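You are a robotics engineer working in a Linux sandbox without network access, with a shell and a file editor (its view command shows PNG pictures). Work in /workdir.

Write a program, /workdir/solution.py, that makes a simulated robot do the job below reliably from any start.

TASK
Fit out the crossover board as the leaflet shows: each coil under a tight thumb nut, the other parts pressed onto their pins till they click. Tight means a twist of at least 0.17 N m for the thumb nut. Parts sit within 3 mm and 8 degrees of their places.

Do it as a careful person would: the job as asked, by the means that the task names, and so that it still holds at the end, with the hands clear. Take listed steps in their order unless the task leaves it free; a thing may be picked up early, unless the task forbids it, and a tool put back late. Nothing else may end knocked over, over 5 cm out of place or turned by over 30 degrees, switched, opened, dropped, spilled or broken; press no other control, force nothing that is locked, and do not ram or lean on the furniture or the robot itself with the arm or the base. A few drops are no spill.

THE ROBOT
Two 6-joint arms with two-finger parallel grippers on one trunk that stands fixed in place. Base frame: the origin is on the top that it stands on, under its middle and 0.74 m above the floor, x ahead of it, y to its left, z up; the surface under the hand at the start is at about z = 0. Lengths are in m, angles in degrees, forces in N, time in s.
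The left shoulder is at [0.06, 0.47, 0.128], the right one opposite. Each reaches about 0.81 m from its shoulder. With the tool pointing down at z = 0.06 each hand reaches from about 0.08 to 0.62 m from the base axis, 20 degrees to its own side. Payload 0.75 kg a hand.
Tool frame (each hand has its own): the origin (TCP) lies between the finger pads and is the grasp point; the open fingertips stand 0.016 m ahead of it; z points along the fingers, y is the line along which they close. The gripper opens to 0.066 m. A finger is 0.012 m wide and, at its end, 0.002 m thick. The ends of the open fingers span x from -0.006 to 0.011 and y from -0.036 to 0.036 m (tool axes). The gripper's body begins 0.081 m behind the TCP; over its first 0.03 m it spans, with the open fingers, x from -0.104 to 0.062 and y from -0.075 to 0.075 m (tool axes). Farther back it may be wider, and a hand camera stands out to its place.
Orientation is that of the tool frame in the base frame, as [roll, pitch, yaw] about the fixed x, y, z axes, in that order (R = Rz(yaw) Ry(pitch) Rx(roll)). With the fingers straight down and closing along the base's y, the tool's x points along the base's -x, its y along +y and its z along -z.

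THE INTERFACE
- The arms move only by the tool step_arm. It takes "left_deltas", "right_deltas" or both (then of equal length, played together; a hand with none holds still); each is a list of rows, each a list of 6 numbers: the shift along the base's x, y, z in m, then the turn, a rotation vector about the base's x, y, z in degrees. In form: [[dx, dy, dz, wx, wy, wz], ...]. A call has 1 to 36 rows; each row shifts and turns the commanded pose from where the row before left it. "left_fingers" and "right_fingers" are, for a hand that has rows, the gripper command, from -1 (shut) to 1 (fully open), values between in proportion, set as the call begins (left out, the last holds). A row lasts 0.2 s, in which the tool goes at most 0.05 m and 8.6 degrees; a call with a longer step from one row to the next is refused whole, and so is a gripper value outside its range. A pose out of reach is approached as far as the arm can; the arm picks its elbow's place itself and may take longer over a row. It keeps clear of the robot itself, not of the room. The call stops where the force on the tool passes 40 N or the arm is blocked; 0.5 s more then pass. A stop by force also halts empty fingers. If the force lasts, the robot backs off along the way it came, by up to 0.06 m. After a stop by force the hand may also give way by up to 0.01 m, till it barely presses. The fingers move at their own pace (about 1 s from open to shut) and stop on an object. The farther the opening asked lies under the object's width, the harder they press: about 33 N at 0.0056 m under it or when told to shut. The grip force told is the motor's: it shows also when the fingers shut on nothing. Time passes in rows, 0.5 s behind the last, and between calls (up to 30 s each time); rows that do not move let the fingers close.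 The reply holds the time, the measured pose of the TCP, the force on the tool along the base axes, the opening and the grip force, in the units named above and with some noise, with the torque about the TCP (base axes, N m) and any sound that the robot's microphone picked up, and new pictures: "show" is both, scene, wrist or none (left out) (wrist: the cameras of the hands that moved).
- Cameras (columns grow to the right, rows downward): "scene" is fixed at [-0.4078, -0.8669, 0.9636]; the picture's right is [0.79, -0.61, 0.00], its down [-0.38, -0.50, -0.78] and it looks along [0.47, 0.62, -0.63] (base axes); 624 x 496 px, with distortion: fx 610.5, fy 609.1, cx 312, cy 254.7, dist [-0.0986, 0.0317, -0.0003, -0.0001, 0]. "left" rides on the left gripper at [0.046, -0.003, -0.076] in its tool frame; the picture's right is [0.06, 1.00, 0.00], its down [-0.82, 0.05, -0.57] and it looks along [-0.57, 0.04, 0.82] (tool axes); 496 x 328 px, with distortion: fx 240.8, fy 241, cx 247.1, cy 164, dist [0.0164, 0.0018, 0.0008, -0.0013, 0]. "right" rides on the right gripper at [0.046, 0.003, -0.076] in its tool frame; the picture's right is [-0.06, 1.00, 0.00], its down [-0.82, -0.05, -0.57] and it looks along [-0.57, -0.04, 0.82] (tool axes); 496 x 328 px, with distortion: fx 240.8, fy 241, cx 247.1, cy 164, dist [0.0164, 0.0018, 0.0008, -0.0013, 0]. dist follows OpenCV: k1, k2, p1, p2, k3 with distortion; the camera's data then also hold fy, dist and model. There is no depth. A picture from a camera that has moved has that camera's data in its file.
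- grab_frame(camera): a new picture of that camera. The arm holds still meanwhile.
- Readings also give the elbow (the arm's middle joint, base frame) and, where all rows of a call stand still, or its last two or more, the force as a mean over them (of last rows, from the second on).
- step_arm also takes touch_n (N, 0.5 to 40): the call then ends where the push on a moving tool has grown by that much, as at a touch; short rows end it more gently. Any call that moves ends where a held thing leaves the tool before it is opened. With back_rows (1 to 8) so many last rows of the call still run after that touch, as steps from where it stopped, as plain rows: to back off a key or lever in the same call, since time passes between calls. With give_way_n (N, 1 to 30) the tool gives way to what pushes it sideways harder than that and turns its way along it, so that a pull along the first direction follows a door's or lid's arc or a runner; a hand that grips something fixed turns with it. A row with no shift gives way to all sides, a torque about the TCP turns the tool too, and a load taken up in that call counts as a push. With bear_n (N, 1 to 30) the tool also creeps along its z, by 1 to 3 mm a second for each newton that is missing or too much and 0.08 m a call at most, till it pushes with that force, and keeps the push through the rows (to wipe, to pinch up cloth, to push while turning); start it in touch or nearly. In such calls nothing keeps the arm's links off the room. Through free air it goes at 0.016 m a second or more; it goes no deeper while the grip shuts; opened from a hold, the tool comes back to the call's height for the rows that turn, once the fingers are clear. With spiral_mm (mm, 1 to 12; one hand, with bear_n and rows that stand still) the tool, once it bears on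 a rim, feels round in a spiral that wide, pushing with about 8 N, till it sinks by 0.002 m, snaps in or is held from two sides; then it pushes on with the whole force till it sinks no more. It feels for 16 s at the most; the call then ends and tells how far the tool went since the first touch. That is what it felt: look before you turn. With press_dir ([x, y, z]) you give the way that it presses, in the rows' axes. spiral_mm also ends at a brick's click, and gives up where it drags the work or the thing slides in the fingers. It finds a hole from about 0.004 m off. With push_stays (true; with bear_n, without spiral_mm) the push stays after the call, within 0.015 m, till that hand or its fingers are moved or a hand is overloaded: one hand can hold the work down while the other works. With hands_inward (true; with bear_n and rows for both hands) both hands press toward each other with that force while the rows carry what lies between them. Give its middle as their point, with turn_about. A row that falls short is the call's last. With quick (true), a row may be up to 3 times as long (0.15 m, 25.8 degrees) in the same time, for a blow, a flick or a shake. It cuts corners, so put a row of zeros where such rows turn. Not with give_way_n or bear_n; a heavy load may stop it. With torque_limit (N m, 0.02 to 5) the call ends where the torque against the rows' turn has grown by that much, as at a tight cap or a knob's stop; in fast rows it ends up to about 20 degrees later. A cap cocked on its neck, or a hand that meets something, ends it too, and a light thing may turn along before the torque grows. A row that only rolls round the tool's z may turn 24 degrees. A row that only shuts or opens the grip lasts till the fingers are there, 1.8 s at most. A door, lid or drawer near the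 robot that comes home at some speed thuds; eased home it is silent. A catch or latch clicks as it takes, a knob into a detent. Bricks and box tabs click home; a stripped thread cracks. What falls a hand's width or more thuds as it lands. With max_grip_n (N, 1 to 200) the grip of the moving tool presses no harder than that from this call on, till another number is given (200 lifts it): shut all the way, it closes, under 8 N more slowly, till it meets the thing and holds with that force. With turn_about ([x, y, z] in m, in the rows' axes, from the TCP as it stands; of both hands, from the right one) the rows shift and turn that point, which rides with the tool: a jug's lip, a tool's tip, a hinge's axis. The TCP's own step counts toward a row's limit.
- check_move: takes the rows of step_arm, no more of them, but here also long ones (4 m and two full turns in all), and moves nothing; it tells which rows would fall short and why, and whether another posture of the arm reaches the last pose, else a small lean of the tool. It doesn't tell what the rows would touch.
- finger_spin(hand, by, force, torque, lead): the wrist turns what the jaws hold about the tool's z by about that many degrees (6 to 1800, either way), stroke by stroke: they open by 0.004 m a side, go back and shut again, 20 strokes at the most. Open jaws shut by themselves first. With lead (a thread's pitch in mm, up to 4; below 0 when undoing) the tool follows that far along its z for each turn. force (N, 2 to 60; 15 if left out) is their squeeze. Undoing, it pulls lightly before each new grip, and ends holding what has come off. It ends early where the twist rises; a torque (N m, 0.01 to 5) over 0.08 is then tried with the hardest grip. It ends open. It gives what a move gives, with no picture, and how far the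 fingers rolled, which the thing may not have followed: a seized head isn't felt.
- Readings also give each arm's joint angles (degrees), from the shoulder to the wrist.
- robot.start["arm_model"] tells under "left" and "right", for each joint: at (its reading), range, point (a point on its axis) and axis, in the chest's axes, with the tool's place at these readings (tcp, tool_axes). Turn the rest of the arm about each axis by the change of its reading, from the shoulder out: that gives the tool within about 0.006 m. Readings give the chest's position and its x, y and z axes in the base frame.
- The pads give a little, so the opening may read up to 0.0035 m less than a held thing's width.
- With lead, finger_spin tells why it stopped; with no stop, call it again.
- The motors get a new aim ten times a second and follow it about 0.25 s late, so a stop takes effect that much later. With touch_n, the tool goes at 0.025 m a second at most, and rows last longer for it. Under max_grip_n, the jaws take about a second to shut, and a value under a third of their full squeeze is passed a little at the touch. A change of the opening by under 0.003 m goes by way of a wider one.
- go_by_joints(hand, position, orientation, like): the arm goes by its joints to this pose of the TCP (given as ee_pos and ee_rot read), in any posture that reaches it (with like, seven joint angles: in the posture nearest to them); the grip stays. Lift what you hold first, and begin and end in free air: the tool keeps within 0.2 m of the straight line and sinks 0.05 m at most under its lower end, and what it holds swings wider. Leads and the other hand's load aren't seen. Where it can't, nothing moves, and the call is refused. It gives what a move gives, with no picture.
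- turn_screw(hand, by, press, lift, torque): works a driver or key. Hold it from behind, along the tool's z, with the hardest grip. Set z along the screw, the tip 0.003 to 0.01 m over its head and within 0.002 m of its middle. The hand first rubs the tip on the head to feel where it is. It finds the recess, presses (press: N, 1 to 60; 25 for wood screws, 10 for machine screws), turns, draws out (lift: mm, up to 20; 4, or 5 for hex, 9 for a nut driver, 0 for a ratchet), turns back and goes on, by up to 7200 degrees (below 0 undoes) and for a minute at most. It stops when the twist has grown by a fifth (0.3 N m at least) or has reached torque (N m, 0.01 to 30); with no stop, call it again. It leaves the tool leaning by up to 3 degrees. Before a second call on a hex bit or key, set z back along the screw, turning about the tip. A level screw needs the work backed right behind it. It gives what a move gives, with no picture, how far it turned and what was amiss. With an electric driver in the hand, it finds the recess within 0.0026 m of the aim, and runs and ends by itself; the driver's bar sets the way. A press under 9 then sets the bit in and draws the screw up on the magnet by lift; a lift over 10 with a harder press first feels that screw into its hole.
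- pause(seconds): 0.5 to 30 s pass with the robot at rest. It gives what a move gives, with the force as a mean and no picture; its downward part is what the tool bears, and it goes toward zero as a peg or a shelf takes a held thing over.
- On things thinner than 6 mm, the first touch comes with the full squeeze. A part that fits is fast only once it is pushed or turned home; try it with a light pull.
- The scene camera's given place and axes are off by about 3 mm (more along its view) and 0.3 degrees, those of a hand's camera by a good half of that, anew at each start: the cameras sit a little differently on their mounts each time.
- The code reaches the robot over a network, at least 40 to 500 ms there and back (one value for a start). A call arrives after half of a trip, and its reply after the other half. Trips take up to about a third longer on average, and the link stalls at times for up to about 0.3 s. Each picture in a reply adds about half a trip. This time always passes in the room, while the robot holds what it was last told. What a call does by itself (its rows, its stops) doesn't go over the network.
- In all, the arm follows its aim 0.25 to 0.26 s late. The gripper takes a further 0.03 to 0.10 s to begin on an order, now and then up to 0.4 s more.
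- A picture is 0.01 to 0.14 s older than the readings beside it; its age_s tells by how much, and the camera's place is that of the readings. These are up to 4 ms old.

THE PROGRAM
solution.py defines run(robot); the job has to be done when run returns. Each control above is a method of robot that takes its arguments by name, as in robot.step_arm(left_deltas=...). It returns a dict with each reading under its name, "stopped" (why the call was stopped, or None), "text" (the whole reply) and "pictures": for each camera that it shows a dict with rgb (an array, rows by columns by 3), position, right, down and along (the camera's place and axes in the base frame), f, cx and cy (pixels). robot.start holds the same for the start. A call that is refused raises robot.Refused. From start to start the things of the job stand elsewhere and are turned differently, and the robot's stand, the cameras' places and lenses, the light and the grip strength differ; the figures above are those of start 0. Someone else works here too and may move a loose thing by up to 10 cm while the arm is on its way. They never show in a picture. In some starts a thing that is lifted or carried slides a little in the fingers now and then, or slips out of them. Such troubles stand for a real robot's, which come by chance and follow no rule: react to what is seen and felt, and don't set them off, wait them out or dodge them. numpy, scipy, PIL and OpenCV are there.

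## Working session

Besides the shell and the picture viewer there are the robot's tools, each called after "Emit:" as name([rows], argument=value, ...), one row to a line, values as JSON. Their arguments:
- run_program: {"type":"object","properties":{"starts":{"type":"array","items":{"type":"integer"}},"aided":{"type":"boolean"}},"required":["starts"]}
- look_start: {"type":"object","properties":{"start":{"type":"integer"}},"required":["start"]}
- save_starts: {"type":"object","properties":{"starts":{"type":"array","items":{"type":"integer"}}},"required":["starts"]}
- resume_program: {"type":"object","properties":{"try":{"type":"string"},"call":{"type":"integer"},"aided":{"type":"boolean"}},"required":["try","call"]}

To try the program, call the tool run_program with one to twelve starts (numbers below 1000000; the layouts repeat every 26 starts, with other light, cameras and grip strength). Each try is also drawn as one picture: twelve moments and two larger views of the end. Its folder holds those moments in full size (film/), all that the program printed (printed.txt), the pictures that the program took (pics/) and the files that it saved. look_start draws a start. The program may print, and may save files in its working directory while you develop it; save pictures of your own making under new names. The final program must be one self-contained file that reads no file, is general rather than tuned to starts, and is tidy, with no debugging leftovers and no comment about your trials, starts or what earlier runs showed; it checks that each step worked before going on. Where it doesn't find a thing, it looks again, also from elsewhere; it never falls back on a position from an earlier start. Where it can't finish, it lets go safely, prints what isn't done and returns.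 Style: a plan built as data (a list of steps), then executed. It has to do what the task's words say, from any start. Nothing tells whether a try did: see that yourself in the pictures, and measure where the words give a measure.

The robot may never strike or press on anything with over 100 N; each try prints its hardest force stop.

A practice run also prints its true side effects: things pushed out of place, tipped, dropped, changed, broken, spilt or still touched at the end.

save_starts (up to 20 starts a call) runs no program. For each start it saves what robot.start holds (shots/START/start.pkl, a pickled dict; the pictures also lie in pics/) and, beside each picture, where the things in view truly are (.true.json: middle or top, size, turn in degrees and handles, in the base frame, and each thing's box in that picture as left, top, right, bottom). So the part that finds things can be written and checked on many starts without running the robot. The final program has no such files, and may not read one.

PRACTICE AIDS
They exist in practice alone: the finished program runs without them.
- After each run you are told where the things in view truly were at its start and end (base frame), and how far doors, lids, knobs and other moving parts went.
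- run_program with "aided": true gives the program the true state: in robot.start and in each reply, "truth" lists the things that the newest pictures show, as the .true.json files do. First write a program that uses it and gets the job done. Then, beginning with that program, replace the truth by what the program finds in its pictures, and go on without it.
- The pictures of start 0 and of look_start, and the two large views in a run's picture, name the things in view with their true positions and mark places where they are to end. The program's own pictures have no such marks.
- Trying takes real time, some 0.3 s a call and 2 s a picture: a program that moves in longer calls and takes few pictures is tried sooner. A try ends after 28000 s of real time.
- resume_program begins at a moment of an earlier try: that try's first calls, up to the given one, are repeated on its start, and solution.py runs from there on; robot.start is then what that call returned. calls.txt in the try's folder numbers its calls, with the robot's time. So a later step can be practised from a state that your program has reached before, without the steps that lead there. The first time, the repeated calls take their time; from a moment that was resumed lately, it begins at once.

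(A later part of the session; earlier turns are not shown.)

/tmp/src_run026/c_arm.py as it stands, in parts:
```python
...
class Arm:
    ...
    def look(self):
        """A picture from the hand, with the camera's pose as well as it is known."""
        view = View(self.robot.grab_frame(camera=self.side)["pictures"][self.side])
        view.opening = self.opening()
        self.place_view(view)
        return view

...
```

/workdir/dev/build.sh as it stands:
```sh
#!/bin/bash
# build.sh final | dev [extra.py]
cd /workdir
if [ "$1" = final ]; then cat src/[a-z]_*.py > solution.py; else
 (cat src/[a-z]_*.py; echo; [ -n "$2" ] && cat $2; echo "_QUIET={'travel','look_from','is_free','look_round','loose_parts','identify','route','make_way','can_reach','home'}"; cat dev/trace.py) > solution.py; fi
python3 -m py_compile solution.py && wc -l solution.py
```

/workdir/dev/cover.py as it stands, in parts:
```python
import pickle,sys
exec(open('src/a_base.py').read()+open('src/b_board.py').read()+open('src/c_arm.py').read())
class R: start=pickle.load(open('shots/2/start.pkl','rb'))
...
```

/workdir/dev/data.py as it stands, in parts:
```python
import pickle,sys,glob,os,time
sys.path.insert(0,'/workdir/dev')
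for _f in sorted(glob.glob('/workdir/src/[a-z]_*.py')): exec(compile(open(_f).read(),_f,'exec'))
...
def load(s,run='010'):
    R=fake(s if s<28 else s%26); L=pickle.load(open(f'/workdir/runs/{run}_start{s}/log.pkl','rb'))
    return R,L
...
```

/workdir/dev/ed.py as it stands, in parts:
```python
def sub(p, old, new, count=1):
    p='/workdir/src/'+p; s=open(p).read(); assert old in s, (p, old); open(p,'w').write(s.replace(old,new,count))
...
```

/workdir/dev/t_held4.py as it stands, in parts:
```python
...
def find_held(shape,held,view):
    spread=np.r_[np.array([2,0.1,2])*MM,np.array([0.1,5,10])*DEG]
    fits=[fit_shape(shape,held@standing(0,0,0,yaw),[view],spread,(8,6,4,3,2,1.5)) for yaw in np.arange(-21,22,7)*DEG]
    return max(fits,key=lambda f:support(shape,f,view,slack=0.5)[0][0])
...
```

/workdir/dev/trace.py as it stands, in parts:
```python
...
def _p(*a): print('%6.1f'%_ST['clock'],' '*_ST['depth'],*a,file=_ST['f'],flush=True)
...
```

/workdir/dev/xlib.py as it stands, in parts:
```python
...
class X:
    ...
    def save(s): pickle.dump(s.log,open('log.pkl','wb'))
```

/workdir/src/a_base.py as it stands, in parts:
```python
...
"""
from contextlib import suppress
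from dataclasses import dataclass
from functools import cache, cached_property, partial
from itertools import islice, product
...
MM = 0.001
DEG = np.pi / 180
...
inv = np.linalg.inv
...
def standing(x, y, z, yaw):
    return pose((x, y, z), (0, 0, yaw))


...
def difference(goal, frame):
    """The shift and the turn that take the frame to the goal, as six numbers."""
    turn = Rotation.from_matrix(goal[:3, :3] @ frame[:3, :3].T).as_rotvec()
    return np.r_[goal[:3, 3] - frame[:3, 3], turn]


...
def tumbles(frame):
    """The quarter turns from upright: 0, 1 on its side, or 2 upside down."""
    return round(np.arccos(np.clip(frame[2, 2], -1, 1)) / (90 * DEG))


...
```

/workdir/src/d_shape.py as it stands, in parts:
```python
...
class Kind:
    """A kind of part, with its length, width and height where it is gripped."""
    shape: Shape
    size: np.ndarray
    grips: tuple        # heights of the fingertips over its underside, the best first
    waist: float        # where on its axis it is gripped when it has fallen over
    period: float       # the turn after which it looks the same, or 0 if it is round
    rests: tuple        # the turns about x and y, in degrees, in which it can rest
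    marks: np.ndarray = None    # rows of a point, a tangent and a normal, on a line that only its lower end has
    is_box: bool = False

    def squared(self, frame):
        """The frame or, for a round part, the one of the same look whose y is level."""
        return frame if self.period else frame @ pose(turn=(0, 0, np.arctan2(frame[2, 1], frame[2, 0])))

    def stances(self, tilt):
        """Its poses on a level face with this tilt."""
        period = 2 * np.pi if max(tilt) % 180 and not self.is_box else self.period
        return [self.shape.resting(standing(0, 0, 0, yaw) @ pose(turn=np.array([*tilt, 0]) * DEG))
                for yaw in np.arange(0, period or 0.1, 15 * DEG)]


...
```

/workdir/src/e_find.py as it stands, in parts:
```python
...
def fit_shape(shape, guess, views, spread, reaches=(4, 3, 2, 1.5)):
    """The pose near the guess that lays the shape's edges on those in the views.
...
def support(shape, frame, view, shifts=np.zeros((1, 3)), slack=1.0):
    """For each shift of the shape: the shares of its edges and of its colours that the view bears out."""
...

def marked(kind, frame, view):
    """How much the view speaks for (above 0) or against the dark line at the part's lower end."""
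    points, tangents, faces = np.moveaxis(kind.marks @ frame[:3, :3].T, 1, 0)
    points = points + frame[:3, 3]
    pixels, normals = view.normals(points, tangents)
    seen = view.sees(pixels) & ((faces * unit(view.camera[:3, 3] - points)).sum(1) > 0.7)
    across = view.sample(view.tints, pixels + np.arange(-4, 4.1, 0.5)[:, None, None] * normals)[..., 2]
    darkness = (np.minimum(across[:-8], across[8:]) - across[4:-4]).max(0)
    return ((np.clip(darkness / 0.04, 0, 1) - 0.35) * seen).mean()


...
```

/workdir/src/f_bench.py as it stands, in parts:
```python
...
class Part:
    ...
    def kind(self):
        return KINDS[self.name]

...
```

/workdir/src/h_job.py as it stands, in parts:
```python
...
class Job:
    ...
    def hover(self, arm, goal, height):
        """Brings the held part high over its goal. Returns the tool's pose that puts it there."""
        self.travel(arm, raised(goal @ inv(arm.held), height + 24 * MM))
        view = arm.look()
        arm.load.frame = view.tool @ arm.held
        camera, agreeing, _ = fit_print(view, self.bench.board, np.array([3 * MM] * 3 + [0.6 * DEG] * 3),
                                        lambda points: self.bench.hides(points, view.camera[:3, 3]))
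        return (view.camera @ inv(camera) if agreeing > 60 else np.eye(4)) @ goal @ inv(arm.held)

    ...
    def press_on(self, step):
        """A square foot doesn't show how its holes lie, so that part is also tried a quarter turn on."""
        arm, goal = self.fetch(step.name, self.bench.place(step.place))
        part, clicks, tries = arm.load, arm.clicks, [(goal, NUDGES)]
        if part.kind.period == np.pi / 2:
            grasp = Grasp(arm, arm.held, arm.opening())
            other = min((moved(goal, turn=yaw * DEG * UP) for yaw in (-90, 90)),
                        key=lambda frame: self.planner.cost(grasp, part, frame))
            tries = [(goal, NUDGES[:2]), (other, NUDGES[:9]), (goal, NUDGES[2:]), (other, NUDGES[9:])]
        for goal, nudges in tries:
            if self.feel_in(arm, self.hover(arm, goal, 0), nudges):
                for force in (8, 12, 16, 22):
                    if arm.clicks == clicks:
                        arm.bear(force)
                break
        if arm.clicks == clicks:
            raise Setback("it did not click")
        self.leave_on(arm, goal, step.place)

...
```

View /tmp/a.png

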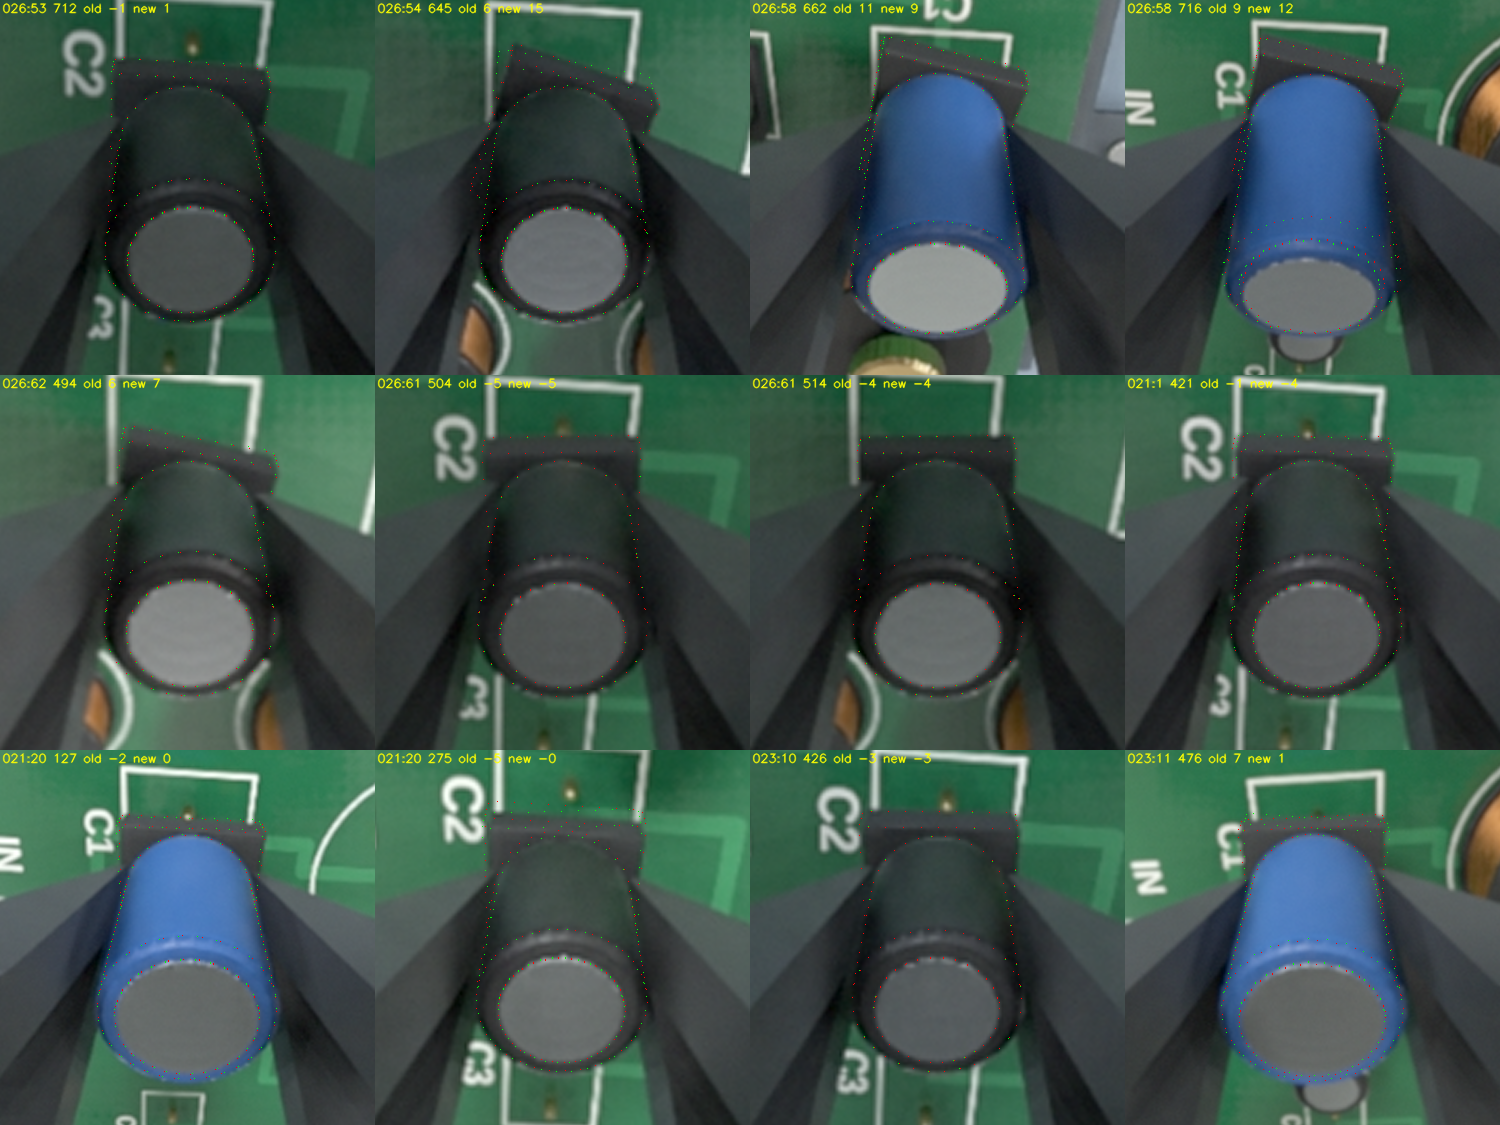

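```bash
cd /workdir/dev; cat > /tmp/fix.py <<'EOF'
import sys
sys.path.insert(0,'/workdir/dev')
from ed import sub
sub('a_base.py','from contextlib import suppress\n','from contextlib import suppress\nfrom copy import copy\n')
sub('d_shape.py','''    is_box: bool = False

''','''    is_box: bool = False

    @property
    def is_can(self):
        """Whether it is round, with a square foot."""
        return self.period == np.pi / 2

''')
sub('e_find.py','''def marked(kind, frame, view):''','''def find_held(shape, held, view, mount):
    """The pose in the tool's frame of a round part that may have turned, tipped or slid between the pads."""
    view = copy(view)
    view.camera = mount
    spread = np.r_[np.array([2, 0.1, 2]) * MM, np.array([0.1, 5, 10]) * DEG]
    fits = [fit_shape(shape, held @ standing(0, 0, 0, yaw), [view], spread, (8, 6, 4, 3, 2, 1.5))
            for yaw in np.arange(-21, 22, 7) * DEG]
    return max(fits, key=lambda frame: support(shape, frame, view, slack=0.5)[0][0])


def marked(kind, frame, view):''')
sub('h_job.py','''        view = arm.look()
        arm.load.frame = view.tool @ arm.held
''','''        view = arm.look()
        if arm.load.kind.is_can and tumbles(arm.held) == 2:
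            arm.held = find_held(arm.load.kind.shape, arm.held, view, arm.mount)
        arm.load.frame = view.tool @ arm.held
''')
sub('h_job.py','if part.kind.period == np.pi / 2:','if part.kind.is_can:')
EOF
python3 /tmp/fix.py
cat > t_seq.py <<'EOF'
import sys,glob,json,numpy as np
from PIL import Image,ImageDraw
def pics(run,s):
    for f in sorted(glob.glob(f'/workdir/runs/{run}_start{s}/pics/*.json'),key=lambda f:int(f.split('/')[-1].split('_')[0])):
        if 'scene' in f: continue
        j=json.load(open(f)); R=np.array([j['right'],j['down'],j['along']]).T
        M=np.array([[0.06 if 'left' in f else -0.06,1,0],[-0.82,0.05 if 'left' in f else -0.05,-0.57],[-0.57,0.04 if 'left' in f else -0.04,0.82]]).T
        T=R@np.linalg.inv(M); p=np.array(j['position'])-T@[0.046,0,-0.076]
        yield f[:-5]+'.png',p,T
if __name__=='__main__':
    rows=[]
    for a in sys.argv[2:]:
        s,lo,hi=map(int,a.split(':'))
        rows+= [(s,f,p) for f,p,T in pics(sys.argv[1],s) if lo<=int(f.split('/')[-1].split('_')[0])<=hi]
    W=Image.new('RGB',(310*5,205*((len(rows)+4)//5)))
    for k,(s,f,p) in enumerate(rows):
        im=Image.open(f).resize((310,205),Image.LANCZOS); ImageDraw.Draw(im).text((3,3),f'{s} '+f.split('/')[-1][:-4]+' %s'%np.round(p*1000).astype(int),fill='yellow'); W.paste(im,(310*(k%5),205*(k//5)))
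    W.save('/tmp/a.png')
EOF
python3 t_seq.py 026 52:78:135 59:78:135
```

```text
(no output)
```

View /tmp/a.png

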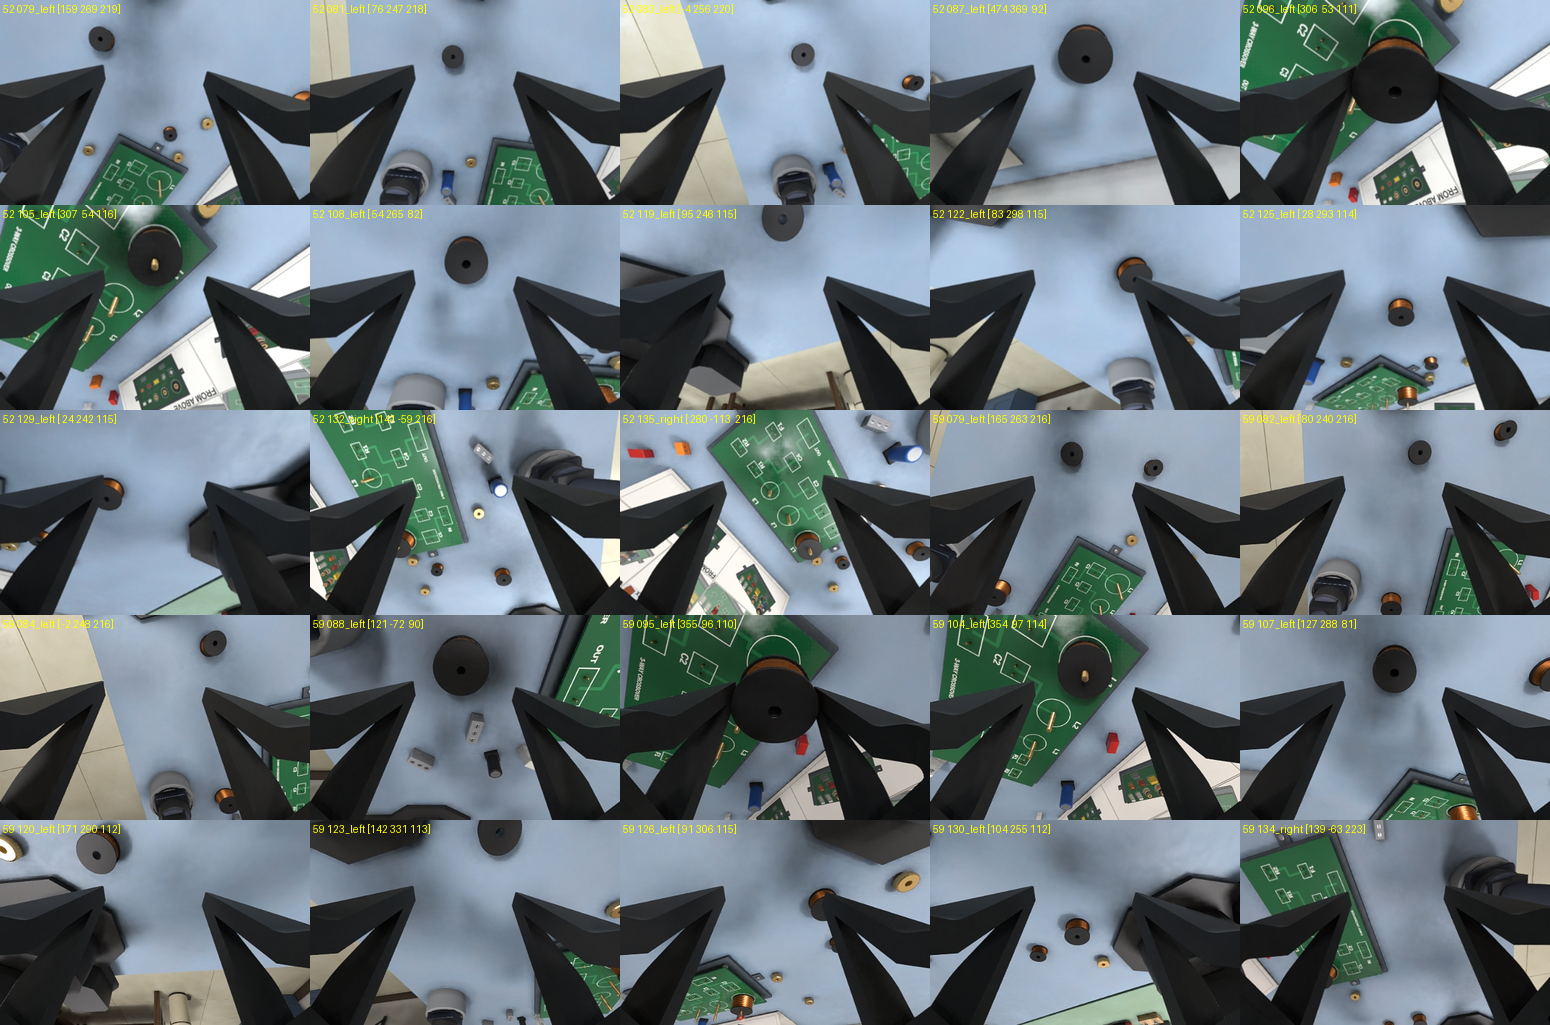

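```bash
cd /workdir; cat >> dev/trace.py <<'EOF'
_find_held=find_held
def find_held(shape,held,view,mount):
    r=_find_held(shape,held,view,mount); _p('find_held',difference(r,held)*([1000]*3+[57.3]*3)); return r
EOF
dev/build.sh dev; cd dev; OMP_NUM_THREADS=1 timeout 500 python3 t_mock.py 3 2>&1 | tail -5
```

```text
1726 solution.py
press on the yellow capacitor at C3 True 284
press on the tweeter fuse at F1 True 313
press on the terminal strip at IN True 328
press on the terminal strip at OUT True 344
withdraw the hands True 347
```

Emit:
run_program(starts=[64,65,66,67,68,69,70,71,72,73,74,75])

```text
start 64: the program ran to its end; ended at 2022 s after 933 calls; force stops 0; side effects: none; picture: runs/027_start64/film.png
truly, at the start (base frame, m): large coil middle [0.312, 0.386, 0.014], turned 132.0 degrees; medium coil middle [0.322, 0.308, 0.011], turned 180.0 degrees; small coil middle [0.446, 0.476, 0.008], turned 103.0 degrees; thumb nut middle [0.131, 0.22, 0.007], turned -171.0 degrees; thumb nut middle [0.111, 0.004, 0.007], turned -121.0 degrees; thumb nut middle [0.456, 0.344, 0.007], turned -139.0 degrees; blue capacitor middle [0.318, -0.247, 0.024], turned -20.0 degrees; black capacitor middle [0.479, -0.275, 0.018], turned -97.0 degrees; yellow capacitor middle [0.051, -0.247, 0.014], turned -139.0 degrees; red capacitor middle [0.407, -0.011, 0.012], turned 129.0 degrees; tweeter fuse middle [0.439, -0.241, 0.012], turned -51.0 degrees; cement resistor middle [0.333, -0.195, 0.017], turned -93.0 degrees; cement resistor middle [0.151, -0.337, 0.017], turned -108.0 degrees; terminal strip middle [0.403, -0.291, 0.01], turned 29.0 degrees; terminal strip middle [0.229, -0.248, 0.01], turned -123.0 degrees; leaflet middle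 [0.569, 0.05, 0.133], turned -90.0 degrees
truly, at the end (base frame, m): large coil middle [0.312, 0.157, 0.036], turned 76.0 degrees; medium coil middle [0.312, 0.081, 0.033], turned 144.0 degrees; small coil middle [0.311, 0.018, 0.03], turned 49.0 degrees; thumb nut middle [0.312, 0.158, 0.056], turned -148.0 degrees; thumb nut middle [0.312, 0.018, 0.044], turned 126.0 degrees; thumb nut middle [0.312, 0.082, 0.05], turned 152.0 degrees; blue capacitor middle [0.25, 0.165, 0.046], turned 90.0 degrees; black capacitor middle [0.25, 0.112, 0.04], turned 90.0 degrees; yellow capacitor middle [0.25, 0.055, 0.036], turned -90.0 degrees; red capacitor middle [0.25, -0.002, 0.034], turned 90.0 degrees; tweeter fuse middle [0.25, -0.06, 0.034], turned 90.0 degrees; cement resistor middle [0.312, -0.03, 0.039], turned -89.0 degrees; cement resistor middle [0.312, -0.074, 0.039], turned -90.0 degrees; terminal strip middle [0.204, 0.125, 0.032], turned 90.0 degrees; terminal strip middle [0.204, -0.025, 0.032], turned -90.0 degrees
To slide on the large coil at L1: stopped in row 7 (left hand): the held thing left the tool; the commanded pose is now the measured one
To slide on the medium coil at L2: stopped in row 8 (left hand): the held thing left the tool; the commanded pose is now the measured one
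To slide on the small coil at L3: the fingers did not get hold of it
To press on the blue capacitor at C1: it did not click
The board is fitted out.

start 65: the program ran to its end; ended at 1831 s after 809 calls; force stops 0; side effects: none; picture: runs/027_start65/film.png
truly, at the start (base frame, m): large coil middle [0.464, -0.06, 0.014], turned 49.0 degrees; medium coil middle [0.446, 0.126, 0.011], turned 23.0 degrees; small coil middle [0.232, 0.449, 0.008], turned -53.0 degrees; thumb nut middle [0.101, 0.147, 0.007], turned -48.0 degrees; thumb nut middle [0.436, 0.341, 0.007], turned 105.0 degrees; thumb nut middle [0.454, 0.275, 0.007], turned -27.0 degrees; blue capacitor middle [0.37, -0.34, 0.024], turned -31.0 degrees; black capacitor middle [0.52, -0.258, 0.018], turned -72.0 degrees; yellow capacitor middle [0.36, -0.262, 0.014], turned 155.0 degrees; red capacitor middle [0.156, -0.261, 0.012], turned -111.0 degrees; tweeter fuse middle [0.128, -0.044, 0.012], turned -58.0 degrees; cement resistor middle [0.471, -0.14, 0.017], turned 74.0 degrees; cement resistor middle [0.466, -0.21, 0.017], turned 20.0 degrees; terminal strip middle [0.427, -0.403, 0.01], turned 10.0 degrees; terminal strip middle [0.221, -0.416, 0.01], turned 167.0 degrees; leaflet middle [0.615, -0.014, 0.133], turned -90.0 degrees
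truly, at the end (base frame, m): large coil middle [0.362, 0.107, 0.036], turned 85.0 degrees; medium coil middle [0.362, 0.031, 0.033], turned -10.0 degrees; small coil middle [0.362, -0.032, 0.03], turned -139.0 degrees; thumb nut middle [0.362, -0.032, 0.044], turned -46.0 degrees; thumb nut middle [0.362, 0.032, 0.05], turned 81.0 degrees; thumb nut middle [0.362, 0.108, 0.056], turned -78.0 degrees; blue capacitor middle [0.3, 0.115, 0.046], turned -89.0 degrees; black capacitor middle [0.3, 0.062, 0.04], turned -91.0 degrees; yellow capacitor middle [0.3, 0.005, 0.036], turned -90.0 degrees; red capacitor middle [0.3, -0.052, 0.034], turned -90.0 degrees; tweeter fuse middle [0.3, -0.11, 0.034], turned -90.0 degrees; cement resistor middle [0.362, -0.124, 0.039], turned 90.0 degrees; cement resistor middle [0.362, -0.08, 0.039], turned 91.0 degrees; terminal strip middle [0.254, 0.075, 0.032], turned 90.0 degrees; terminal strip middle [0.254, -0.075, 0.032], turned -90.0 degrees; screw block middle [0.24, 0.815, 0.009], turned -90.0 degrees
To slide on the medium coil at L2: the fingers did not get hold of it
The board is fitted out.

start 66: the program ran to its end; ended at 1751 s after 699 calls; force stops 0; side effects: none; picture: runs/027_start66/film.png
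truly, at the start (base frame, m): large coil middle [0.105, 0.03, 0.014], turned 174.0 degrees; medium coil middle [0.4, 0.289, 0.011], turned -66.0 degrees; small coil middle [0.175, 0.194, 0.008], turned 112.0 degrees; thumb nut middle [0.282, 0.226, 0.007], turned 117.0 degrees; thumb nut middle [0.319, 0.285, 0.007], turned -97.0 degrees; thumb nut middle [0.399, 0.351, 0.007], turned -51.0 degrees; blue capacitor middle [0.137, -0.095, 0.024], turned -179.0 degrees; black capacitor middle [0.428, -0.44, 0.018], turned 26.0 degrees; yellow capacitor middle [0.39, -0.331, 0.014], turned 15.0 degrees; red capacitor middle [0.145, -0.187, 0.012], turned -85.0 degrees; cement resistor middle [0.293, -0.452, 0.017], turned -106.0 degrees; cement resistor middle [0.355, -0.259, 0.017], turned 136.0 degrees; terminal strip middle [0.424, -0.247, 0.01], turned -38.0 degrees; terminal strip middle [0.442, -0.192, 0.01], turned -81.0 degrees; leaflet middle [0.589, 0.039, 0.133], turned -86.0 degrees
truly, at the end (base frame, m): large coil middle [0.363, 0.107, 0.036], turned 81.0 degrees; medium coil middle [0.363, 0.032, 0.033], turned -94.0 degrees; small coil middle [0.363, -0.032, 0.03], turned 80.0 degrees; thumb nut middle [0.362, -0.032, 0.044], turned -5.0 degrees; thumb nut middle [0.362, 0.108, 0.056], turned 168.0 degrees; thumb nut middle [0.362, 0.032, 0.05], turned -138.0 degrees; blue capacitor middle [0.3, 0.115, 0.046], turned -89.0 degrees; black capacitor middle [0.3, 0.062, 0.04], turned 90.0 degrees; yellow capacitor middle [0.3, 0.005, 0.036], turned 90.0 degrees; red capacitor middle [0.3, -0.052, 0.034], turned -90.0 degrees; tweeter fuse middle [0.3, -0.11, 0.034], turned -90.0 degrees; cement resistor middle [0.362, -0.08, 0.039], turned -90.0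 degrees; cement resistor middle [0.362, -0.124, 0.039], turned -90.0 degrees; terminal strip middle [0.254, -0.075, 0.032], turned 90.0 degrees; terminal strip middle [0.254, 0.075, 0.032], turned -90.0 degrees; screw block middle [0.24, 0.815, 0.009], turned -90.0 degrees
The board is fitted out.

start 67: the program ran to its end; ended at 1450 s after 623 calls; force stops 0; side effects: none; picture: runs/027_start67/film.png
truly, at the start (base frame, m): large coil middle [0.114, 0.264, 0.014], turned 68.0 degrees; medium coil middle [0.225, 0.274, 0.011], turned 151.0 degrees; small coil middle [0.256, 0.409, 0.008], turned 97.0 degrees; thumb nut middle [0.318, 0.27, 0.007], turned -102.0 degrees; thumb nut middle [0.388, 0.046, 0.007], turned -33.0 degrees; thumb nut middle [0.135, 0.343, 0.007], turned 69.0 degrees; blue capacitor middle [0.173, -0.225, 0.024], turned 79.0 degrees; black capacitor middle [0.194, -0.177, 0.018], turned -44.0 degrees; yellow capacitor middle [0.399, -0.198, 0.014], turned 170.0 degrees; red capacitor middle [0.245, -0.193, 0.012], turned -156.0 degrees; tweeter fuse middle [0.198, -0.427, 0.012], turned 19.0 degrees; cement resistor middle [0.325, -0.168, 0.017], turned 26.0 degrees; cement resistor middle [0.298, -0.207, 0.017], turned 14.0 degrees; terminal strip middle [0.417, -0.075, 0.01], turned -66.0 degrees; terminal strip middle [0.515, -0.195, 0.01], turned -165.0 degrees; leaflet middle [0.561, 0.108, 0.133], turned -92.0 degrees
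truly, at the end (base frame, m): large coil middle [0.312, 0.157, 0.036], turned 97.0 degrees; medium coil middle [0.312, 0.082, 0.033], turned 121.0 degrees; small coil middle [0.312, 0.018, 0.03], turned 72.0 degrees; thumb nut middle [0.312, 0.158, 0.056], turned -158.0 degrees; thumb nut middle [0.312, 0.082, 0.05], turned -93.0 degrees; thumb nut middle [0.312, 0.018, 0.044], turned 82.0 degrees; blue capacitor middle [0.25, 0.165, 0.046], turned 91.0 degrees; black capacitor middle [0.25, 0.112, 0.04], turned 90.0 degrees; yellow capacitor middle [0.25, 0.055, 0.036], turned -90.0 degrees; red capacitor middle [0.25, -0.002, 0.034], turned -90.0 degrees; tweeter fuse middle [0.25, -0.06, 0.034], turned 90.0 degrees; cement resistor middle [0.312, -0.03, 0.039], turned 90.0 degrees; cement resistor middle [0.312, -0.074, 0.039], turned 90.0 degrees; terminal strip middle [0.204, 0.125, 0.032], turned -90.0 degrees; terminal strip middle [0.204, -0.025, 0.032], turned -90.0 degrees; leaflet middle [0.561, 0.108, 0.133], turned -92.0 degrees
The board is fitted out.

start 68: the program ran to its end; ended at 1468 s after 627 calls; force stops 0; side effects: none; picture: runs/027_start68/film.png
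truly, at the start (base frame, m): large coil middle [0.106, 0.283, 0.014], turned 145.0 degrees; medium coil middle [0.488, 0.134, 0.011], turned -24.0 degrees; small coil middle [0.322, 0.402, 0.008], turned 91.0 degrees; thumb nut middle [0.338, 0.501, 0.007], turned -38.0 degrees; thumb nut middle [0.36, 0.308, 0.007], turned -108.0 degrees; thumb nut middle [0.542, 0.266, 0.007], turned 33.0 degrees; blue capacitor middle [0.321, -0.397, 0.024], turned -81.0 degrees; black capacitor middle [0.464, -0.218, 0.018], turned -50.0 degrees; yellow capacitor middle [0.303, -0.237, 0.014], turned -96.0 degrees; red capacitor middle [0.437, -0.355, 0.012], turned -33.0 degrees; tweeter fuse middle [0.494, -0.261, 0.012], turned -149.0 degrees; cement resistor middle [0.216, -0.322, 0.017], turned 36.0 degrees; cement resistor middle [0.502, -0.141, 0.017], turned 64.0 degrees; terminal strip middle [0.48, 0.022, 0.01], turned -177.0 degrees; terminal strip middle [0.18, 0.002, 0.01], turned -172.0 degrees; leaflet middle [0.63, -0.03, 0.133], turned -91.0 degrees
truly, at the end (base frame, m): large coil middle [0.363, 0.108, 0.036], turned 172.0 degrees; medium coil middle [0.362, 0.032, 0.033], turned -55.0 degrees; small coil middle [0.362, -0.031, 0.03], turned 56.0 degrees; thumb nut middle [0.362, -0.032, 0.044], turned 157.0 degrees; thumb nut middle [0.362, 0.108, 0.056], turned -179.0 degrees; thumb nut middle [0.362, 0.032, 0.05], turned -149.0 degrees; blue capacitor middle [0.3, 0.115, 0.046], turned -90.0 degrees; black capacitor middle [0.3, 0.062, 0.04], turned -90.0 degrees; yellow capacitor middle [0.3, 0.005, 0.036], turned -91.0 degrees; red capacitor middle [0.3, -0.052, 0.034], turned 89.0 degrees; tweeter fuse middle [0.3, -0.11, 0.034], turned -91.0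 degrees; cement resistor middle [0.362, -0.08, 0.039], turned 90.0 degrees; cement resistor middle [0.362, -0.124, 0.039], turned 91.0 degrees; terminal strip middle [0.254, -0.075, 0.032], turned -90.0 degrees; terminal strip middle [0.254, 0.075, 0.032], turned 90.0 degrees; screw block middle [0.24, 0.815, 0.009], turned -90.0 degrees
The board is fitted out.

start 69: the program ran to its end; ended at 1822 s after 725 calls; force stops 0; side effects: none; picture: runs/027_start69/film.png
truly, at the start (base frame, m): large coil middle [0.452, 0.325, 0.014], turned 106.0 degrees; medium coil middle [0.457, 0.227, 0.011], turned -2.0 degrees; small coil middle [0.48, 0.447, 0.008], turned -84.0 degrees; thumb nut middle [0.471, -0.005, 0.007], turned -46.0 degrees; thumb nut middle [0.289, 0.359, 0.007], turned -123.0 degrees; thumb nut middle [0.207, 0.142, 0.007], turned -32.0 degrees; blue capacitor middle [0.14, -0.122, 0.024], turned 8.0 degrees; black capacitor middle [0.47, -0.07, 0.018], turned 122.0 degrees; yellow capacitor middle [0.406, -0.151, 0.014], turned -150.0 degrees; red capacitor middle [0.088, -0.169, 0.012], turned -58.0 degrees; cement resistor middle [0.324, -0.403, 0.017], turned 46.0 degrees; cement resistor middle [0.267, -0.201, 0.017], turned -41.0 degrees; terminal strip middle [0.267, -0.271, 0.01], turned -70.0 degrees; terminal strip middle [0.471, -0.241, 0.01], turned -160.0 degrees; leaflet middle [0.62, -0.012, 0.133], turned -88.0 degrees
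truly, at the end (base frame, m): large coil middle [0.363, 0.158, 0.036], turned 76.0 degrees; medium coil middle [0.362, 0.082, 0.033], turned -33.0 degrees; small coil middle [0.362, 0.018, 0.03], turned -116.0 degrees; thumb nut middle [0.362, 0.018, 0.044], turned -59.0 degrees; thumb nut middle [0.362, 0.158, 0.056], turned 157.0 degrees; thumb nut middle [0.362, 0.082, 0.05], turned -102.0 degrees; blue capacitor middle [0.3, 0.165, 0.046], turned -91.0 degrees; black capacitor middle [0.3, 0.112, 0.04], turned 89.0 degrees; yellow capacitor middle [0.3, 0.055, 0.036], turned 90.0 degrees; red capacitor middle [0.3, -0.002, 0.034], turned -90.0 degrees; tweeter fuse middle [0.3, -0.06, 0.034], turned 90.0 degrees; cement resistor middle [0.362, -0.03, 0.039], turned 90.0 degrees; cement resistor middle [0.362, -0.074, 0.039], turned -90.0 degrees; terminal strip middle [0.254, -0.025, 0.032], turned -90.0 degrees; terminal strip middle [0.254, 0.125, 0.032], turned -90.0 degrees
To slide on the thumb nut at L3: it was not where it had been
The board is fitted out.

start 70: the program ran to its end; ended at 1343 s after 584 calls; force stops 0; side effects: none; picture: runs/027_start70/film.png
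truly, at the start (base frame, m): large coil middle [0.323, 0.204, 0.014], turned 159.0 degrees; medium coil middle [0.409, 0.173, 0.011], turned 120.0 degrees; small coil middle [0.422, 0.242, 0.008], turned -75.0 degrees; thumb nut middle [0.435, 0.046, 0.007], turned -115.0 degrees; thumb nut middle [0.403, -0.086, 0.007], turned -92.0 degrees; thumb nut middle [0.399, 0.301, 0.007], turned 67.0 degrees; blue capacitor middle [0.05, -0.09, 0.024], turned -1.0 degrees; black capacitor middle [0.218, -0.372, 0.018], turned 133.0 degrees; yellow capacitor middle [0.139, -0.138, 0.014], turned -82.0 degrees; red capacitor middle [0.116, -0.019, 0.012], turned 19.0 degrees; tweeter fuse middle [0.137, -0.205, 0.012], turned 94.0 degrees; cement resistor middle [0.237, -0.293, 0.017], turned 149.0 degrees; cement resistor middle [0.438, -0.164, 0.017], turned -128.0 degrees; terminal strip middle [0.401, -0.251, 0.01], turned 65.0 degrees; leaflet middle [0.57, -0.035, 0.133], turned -90.0 degrees
truly, at the end (base frame, m): large coil middle [0.313, 0.058, 0.036], turned 128.0 degrees; medium coil middle [0.313, -0.018, 0.033], turned 87.0 degrees; small coil middle [0.312, -0.082, 0.03], turned -99.0 degrees; thumb nut middle [0.312, -0.082, 0.044], turned -170.0 degrees; thumb nut middle [0.312, -0.018, 0.05], turned -146.0 degrees; thumb nut middle [0.312, 0.058, 0.056], turned 1.0 degrees; blue capacitor middle [0.25, 0.065, 0.046], turned 89.0 degrees; black capacitor middle [0.25, 0.012, 0.04], turned 90.0 degrees; yellow capacitor middle [0.25, -0.045, 0.036], turned -90.0 degrees; red capacitor middle [0.25, -0.102, 0.034], turned 90.0 degrees; tweeter fuse middle [0.25, -0.16, 0.034], turned 90.0 degrees; cement resistor middle [0.312, -0.174, 0.039], turned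 -90.0 degrees; cement resistor middle [0.312, -0.13, 0.039], turned -90.0 degrees; terminal strip middle [0.204, -0.125, 0.032], turned -90.0 degrees; terminal strip middle [0.204, 0.025, 0.032], turned 91.0 degrees; cross screwdriver middle [0.36, 0.765, 0.015], turned 0.0 degrees
The board is fitted out.

start 71: the program ran to its end; ended at 1643 s after 738 calls; force stops 0; side effects: none; picture: runs/027_start71/film.png
truly, at the start (base frame, m): large coil middle [0.085, 0.261, 0.014], turned 170.0 degrees; medium coil middle [0.359, 0.352, 0.011], turned 61.0 degrees; small coil middle [0.416, 0.279, 0.008], turned 152.0 degrees; thumb nut middle [0.156, 0.163, 0.007], turned 39.0 degrees; thumb nut middle [0.275, 0.47, 0.007], turned 110.0 degrees; blue capacitor middle [0.238, -0.202, 0.024], turned -163.0 degrees; black capacitor middle [0.243, -0.293, 0.018], turned -79.0 degrees; yellow capacitor middle [0.417, -0.13, 0.014], turned -144.0 degrees; red capacitor middle [0.12, -0.051, 0.012], turned -91.0 degrees; tweeter fuse middle [0.365, -0.226, 0.012], turned -178.0 degrees; cement resistor middle [-0.006, -0.074, 0.017], turned 2.0 degrees; cement resistor middle [0.07, -0.312, 0.017], turned 87.0 degrees; terminal strip middle [0.303, -0.171, 0.01], turned 27.0 degrees; terminal strip middle [0.167, -0.367, 0.01], turned 99.0 degrees; leaflet middle [0.568, -0.008, 0.133], turned -91.0 degrees
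truly, at the end (base frame, m): large coil middle [0.312, 0.157, 0.036], turned -158.0 degrees; medium coil middle [0.311, 0.083, 0.033], turned 33.0 degrees; small coil middle [0.312, 0.017, 0.03], turned 121.0 degrees; thumb nut middle [0.312, 0.018, 0.044], turned -63.0 degrees; thumb nut middle [0.312, 0.082, 0.05], turned -127.0 degrees; thumb nut middle [0.312, 0.158, 0.056], turned 52.0 degrees; blue capacitor middle [0.25, 0.165, 0.046], turned -90.0 degrees; black capacitor middle [0.25, 0.112, 0.04], turned 91.0 degrees; yellow capacitor middle [0.25, 0.055, 0.036], turned -90.0 degrees; red capacitor middle [0.25, -0.002, 0.034], turned -90.0 degrees; tweeter fuse middle [0.25, -0.06, 0.034], turned -90.0 degrees; cement resistor middle [0.312, -0.074, 0.039], turned -90.0 degrees; cement resistor middle [0.312, -0.03, 0.039], turned 90.0 degrees; terminal strip middle [0.204, 0.125, 0.032], turned 90.0 degrees; terminal strip middle [0.204, -0.025, 0.032], turned 90.0 degrees
To press on the cement resistor at R2: stopped in row 8 (right hand): the held thing left the tool; the commanded pose is now the measured one
The board is fitted out.

start 72: the program ran to its end; ended at 1785 s after 666 calls; force stops 0; side effects: none; picture: runs/027_start72/film.png
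truly, at the start (base frame, m): large coil middle [0.507, 0.382, 0.014], turned -132.0 degrees; medium coil middle [0.408, 0.278, 0.011], turned 79.0 degrees; small coil middle [0.144, 0.123, 0.008], turned -108.0 degrees; thumb nut middle [0.29, 0.287, 0.007], turned -47.0 degrees; thumb nut middle [0.382, 0.472, 0.007], turned -77.0 degrees; thumb nut middle [0.166, 0.194, 0.007], turned 137.0 degrees; blue capacitor middle [0.258, -0.201, 0.024], turned -7.0 degrees; black capacitor middle [0.183, -0.006, 0.018], turned -172.0 degrees; yellow capacitor middle [0.483, -0.024, 0.014], turned -79.0 degrees; red capacitor middle [0.454, -0.135, 0.012], turned 166.0 degrees; tweeter fuse middle [0.325, -0.321, 0.012], turned 127.0 degrees; cement resistor middle [0.268, -0.274, 0.017], turned 60.0 degrees; cement resistor middle [0.372, -0.371, 0.017], turned -81.0 degrees; terminal strip middle [0.435, -0.28, 0.01], turned 6.0 degrees; terminal strip middle [0.504, -0.148, 0.01], turned 108.0 degrees; leaflet middle [0.63, 0.04, 0.133], turned -90.0 degrees
truly, at the end (base frame, m): large coil middle [0.362, 0.158, 0.036], turned -162.0 degrees; medium coil middle [0.362, 0.081, 0.033], turned 49.0 degrees; small coil middle [0.363, 0.017, 0.03], turned -78.0 degrees; thumb nut middle [0.362, 0.158, 0.056], turned -105.0 degrees; thumb nut middle [0.362, 0.082, 0.05], turned -147.0 degrees; thumb nut middle [0.362, 0.018, 0.044], turned 147.0 degrees; blue capacitor middle [0.3, 0.165, 0.046], turned -90.0 degrees; black capacitor middle [0.3, 0.112, 0.04], turned -89.0 degrees; yellow capacitor middle [0.3, 0.055, 0.036], turned -90.0 degrees; red capacitor middle [0.3, -0.002, 0.034], turned -90.0 degrees; tweeter fuse middle [0.3, -0.06, 0.034], turned -90.0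 degrees; cement resistor middle [0.362, -0.03, 0.039], turned 90.0 degrees; cement resistor middle [0.362, -0.074, 0.039], turned -91.0 degrees; terminal strip middle [0.254, 0.125, 0.032], turned 90.0 degrees; terminal strip middle [0.254, -0.025, 0.032], turned 89.0 degrees
To slide on the thumb nut at L2: it was not where it had been
The board is fitted out.

start 73: the program ran to its end; ended at 1717 s after 731 calls; force stops 0; side effects: none; picture: runs/027_start73/film.png
truly, at the start (base frame, m): large coil middle [0.253, 0.283, 0.014], turned 38.0 degrees; medium coil middle [0.467, 0.407, 0.011], turned 68.0 degrees; small coil middle [0.417, 0.195, 0.008], turned -158.0 degrees; thumb nut middle [0.441, 0.332, 0.007], turned 165.0 degrees; thumb nut middle [0.398, 0.268, 0.007], turned 115.0 degrees; thumb nut middle [0.348, 0.407, 0.007], turned -24.0 degrees; blue capacitor middle [0.532, -0.353, 0.024], turned -100.0 degrees; black capacitor middle [0.516, -0.253, 0.018], turned -4.0 degrees; yellow capacitor middle [0.272, -0.495, 0.014], turned 102.0 degrees; red capacitor middle [0.338, -0.215, 0.012], turned -66.0 degrees; tweeter fuse middle [0.153, 0.017, 0.012], turned -143.0 degrees; cement resistor middle [0.444, -0.055, 0.017], turned -169.0 degrees; cement resistor middle [0.244, -0.193, 0.017], turned 13.0 degrees; terminal strip middle [0.421, -0.319, 0.01], turned -125.0 degrees; terminal strip middle [0.226, -0.302, 0.01], turned -41.0 degrees; leaflet middle [0.606, 0.032, 0.133], turned -92.0 degrees
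truly, at the end (base frame, m): large coil middle [0.363, 0.107, 0.036], turned 35.0 degrees; medium coil middle [0.363, 0.031, 0.033], turned 41.0 degrees; small coil middle [0.362, -0.033, 0.03], turned 167.0 degrees; thumb nut middle [0.362, 0.108, 0.056], turned 115.0 degrees; thumb nut middle [0.362, 0.032, 0.05], turned 51.0 degrees; thumb nut middle [0.362, -0.032, 0.044], turned -140.0 degrees; blue capacitor middle [0.3, 0.115, 0.046], turned -90.0 degrees; black capacitor middle [0.3, 0.062, 0.04], turned 89.0 degrees; yellow capacitor middle [0.3, 0.005, 0.036], turned -90.0 degrees; red capacitor middle [0.3, -0.052, 0.034], turned -90.0 degrees; tweeter fuse middle [0.3, -0.11, 0.034], turned -90.0 degrees; cement resistor middle [0.362, -0.124, 0.039], turned -90.0 degrees; cement resistor middle [0.362, -0.08, 0.039], turned 90.0 degrees; terminal strip middle [0.254, 0.075, 0.032], turned -90.0 degrees; terminal strip middle [0.254, -0.075, 0.032], turned 90.0 degrees; screw block middle [0.24, 0.815, 0.009], turned -90.0 degrees
To slide on the large coil at L1: the fingers did not get hold of it
The board is fitted out.

start 74: the program ran to its end; ended at 1379 s after 620 calls; force stops 0; side effects: none; picture: runs/027_start74/film.png
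truly, at the start (base frame, m): large coil middle [0.499, 0.529, 0.014], turned 158.0 degrees; medium coil middle [0.211, 0.48, 0.011], turned -82.0 degrees; small coil middle [0.496, 0.287, 0.008], turned -36.0 degrees; thumb nut middle [0.326, 0.312, 0.007], turned 45.0 degrees; thumb nut middle [0.435, 0.458, 0.007], turned -67.0 degrees; thumb nut middle [0.094, 0.259, 0.007], turned -6.0 degrees; blue capacitor middle [0.321, -0.208, 0.024], turned 138.0 degrees; black capacitor middle [0.387, -0.275, 0.018], turned 42.0 degrees; yellow capacitor middle [0.234, -0.346, 0.014], turned -21.0 degrees; red capacitor middle [0.544, -0.299, 0.012], turned 70.0 degrees; cement resistor middle [0.456, -0.162, 0.017], turned 40.0 degrees; cement resistor middle [0.142, -0.088, 0.017], turned -131.0 degrees; terminal strip middle [0.169, 0.108, 0.01], turned 62.0 degrees; terminal strip middle [0.457, -0.323, 0.01], turned 158.0 degrees; leaflet middle [0.608, 0.032, 0.133], turned -86.0 degrees
truly, at the end (base frame, m): large coil middle [0.362, 0.157, 0.036], turned 127.0 degrees; medium coil middle [0.362, 0.081, 0.033], turned -171.0 degrees; small coil middle [0.361, 0.018, 0.03], turned 174.0 degrees; thumb nut middle [0.362, 0.018, 0.044], turned -72.0 degrees; thumb nut middle [0.362, 0.158, 0.056], turned -112.0 degrees; thumb nut middle [0.362, 0.082, 0.05], turned 5.0 degrees; blue capacitor middle [0.3, 0.165, 0.046], turned 90.0 degrees; black capacitor middle [0.3, 0.112, 0.04], turned 90.0 degrees; yellow capacitor middle [0.3, 0.055, 0.036], turned 90.0 degrees; red capacitor middle [0.3, -0.002, 0.034], turned 90.0 degrees; tweeter fuse middle [0.3, -0.06, 0.034], turned -90.0 degrees; cement resistor middle [0.362, -0.03, 0.039], turned 89.0 degrees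; cement resistor middle [0.362, -0.074, 0.039], turned -91.0 degrees; terminal strip middle [0.254, 0.125, 0.032], turned 90.0 degrees; terminal strip middle [0.254, -0.025, 0.032], turned -90.0 degrees
The board is fitted out.

start 75: the program ran to its end; ended at 1425 s after 620 calls; force stops 0; side effects: none; picture: runs/027_start75/film.png
truly, at the start (base frame, m): large coil middle [0.18, 0.342, 0.014], turned -101.0 degrees; medium coil middle [0.138, 0.135, 0.011], turned 157.0 degrees; small coil middle [0.263, 0.239, 0.008], turned 56.0 degrees; thumb nut middle [0.183, -0.083, 0.007], turned 59.0 degrees; thumb nut middle [0.456, 0.212, 0.007], turned -174.0 degrees; blue capacitor middle [0.109, -0.181, 0.024], turned -91.0 degrees; black capacitor middle [0.457, -0.011, 0.018], turned -53.0 degrees; yellow capacitor middle [0.404, -0.241, 0.014], turned 57.0 degrees; red capacitor middle [0.451, -0.363, 0.012], turned 166.0 degrees; tweeter fuse middle [0.292, -0.202, 0.012], turned 107.0 degrees; cement resistor middle [0.201, -0.148, 0.017], turned -87.0 degrees; cement resistor middle [0.205, -0.405, 0.017], turned -142.0 degrees; terminal strip middle [0.354, -0.312, 0.01], turned -124.0 degrees; terminal strip middle [0.199, -0.279, 0.01], turned 1.0 degrees; cross screwdriver middle [0.41, 0.815, 0.015], turned 0.0 degrees
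truly, at the end (base frame, m): large coil middle [0.361, 0.107, 0.036], turned -130.0 degrees; medium coil middle [0.361, 0.032, 0.033], turned -174.0 degrees; small coil middle [0.363, -0.031, 0.03], turned 25.0 degrees; thumb nut middle [0.362, -0.032, 0.044], turned -23.0 degrees; thumb nut middle [0.362, 0.032, 0.05], turned 94.0 degrees; thumb nut middle [0.362, 0.108, 0.056], turned 137.0 degrees; blue capacitor middle [0.3, 0.115, 0.046], turned -90.0 degrees; black capacitor middle [0.3, 0.062, 0.04], turned -89.0 degrees; yellow capacitor middle [0.3, 0.005, 0.036], turned 90.0 degrees; red capacitor middle [0.3, -0.052, 0.034], turned -90.0 degrees; tweeter fuse middle [0.3, -0.11, 0.034], turned 90.0 degrees; cement resistor middle [0.362, -0.08, 0.039], turned -90.0 degrees; cement resistor middle [0.362, -0.124, 0.039], turned -90.0 degrees; terminal strip middle [0.254, 0.075, 0.032], turned -90.0 degrees; terminal strip middle [0.254, -0.075, 0.032], turned 90.0 degrees
The board is fitted out.
```

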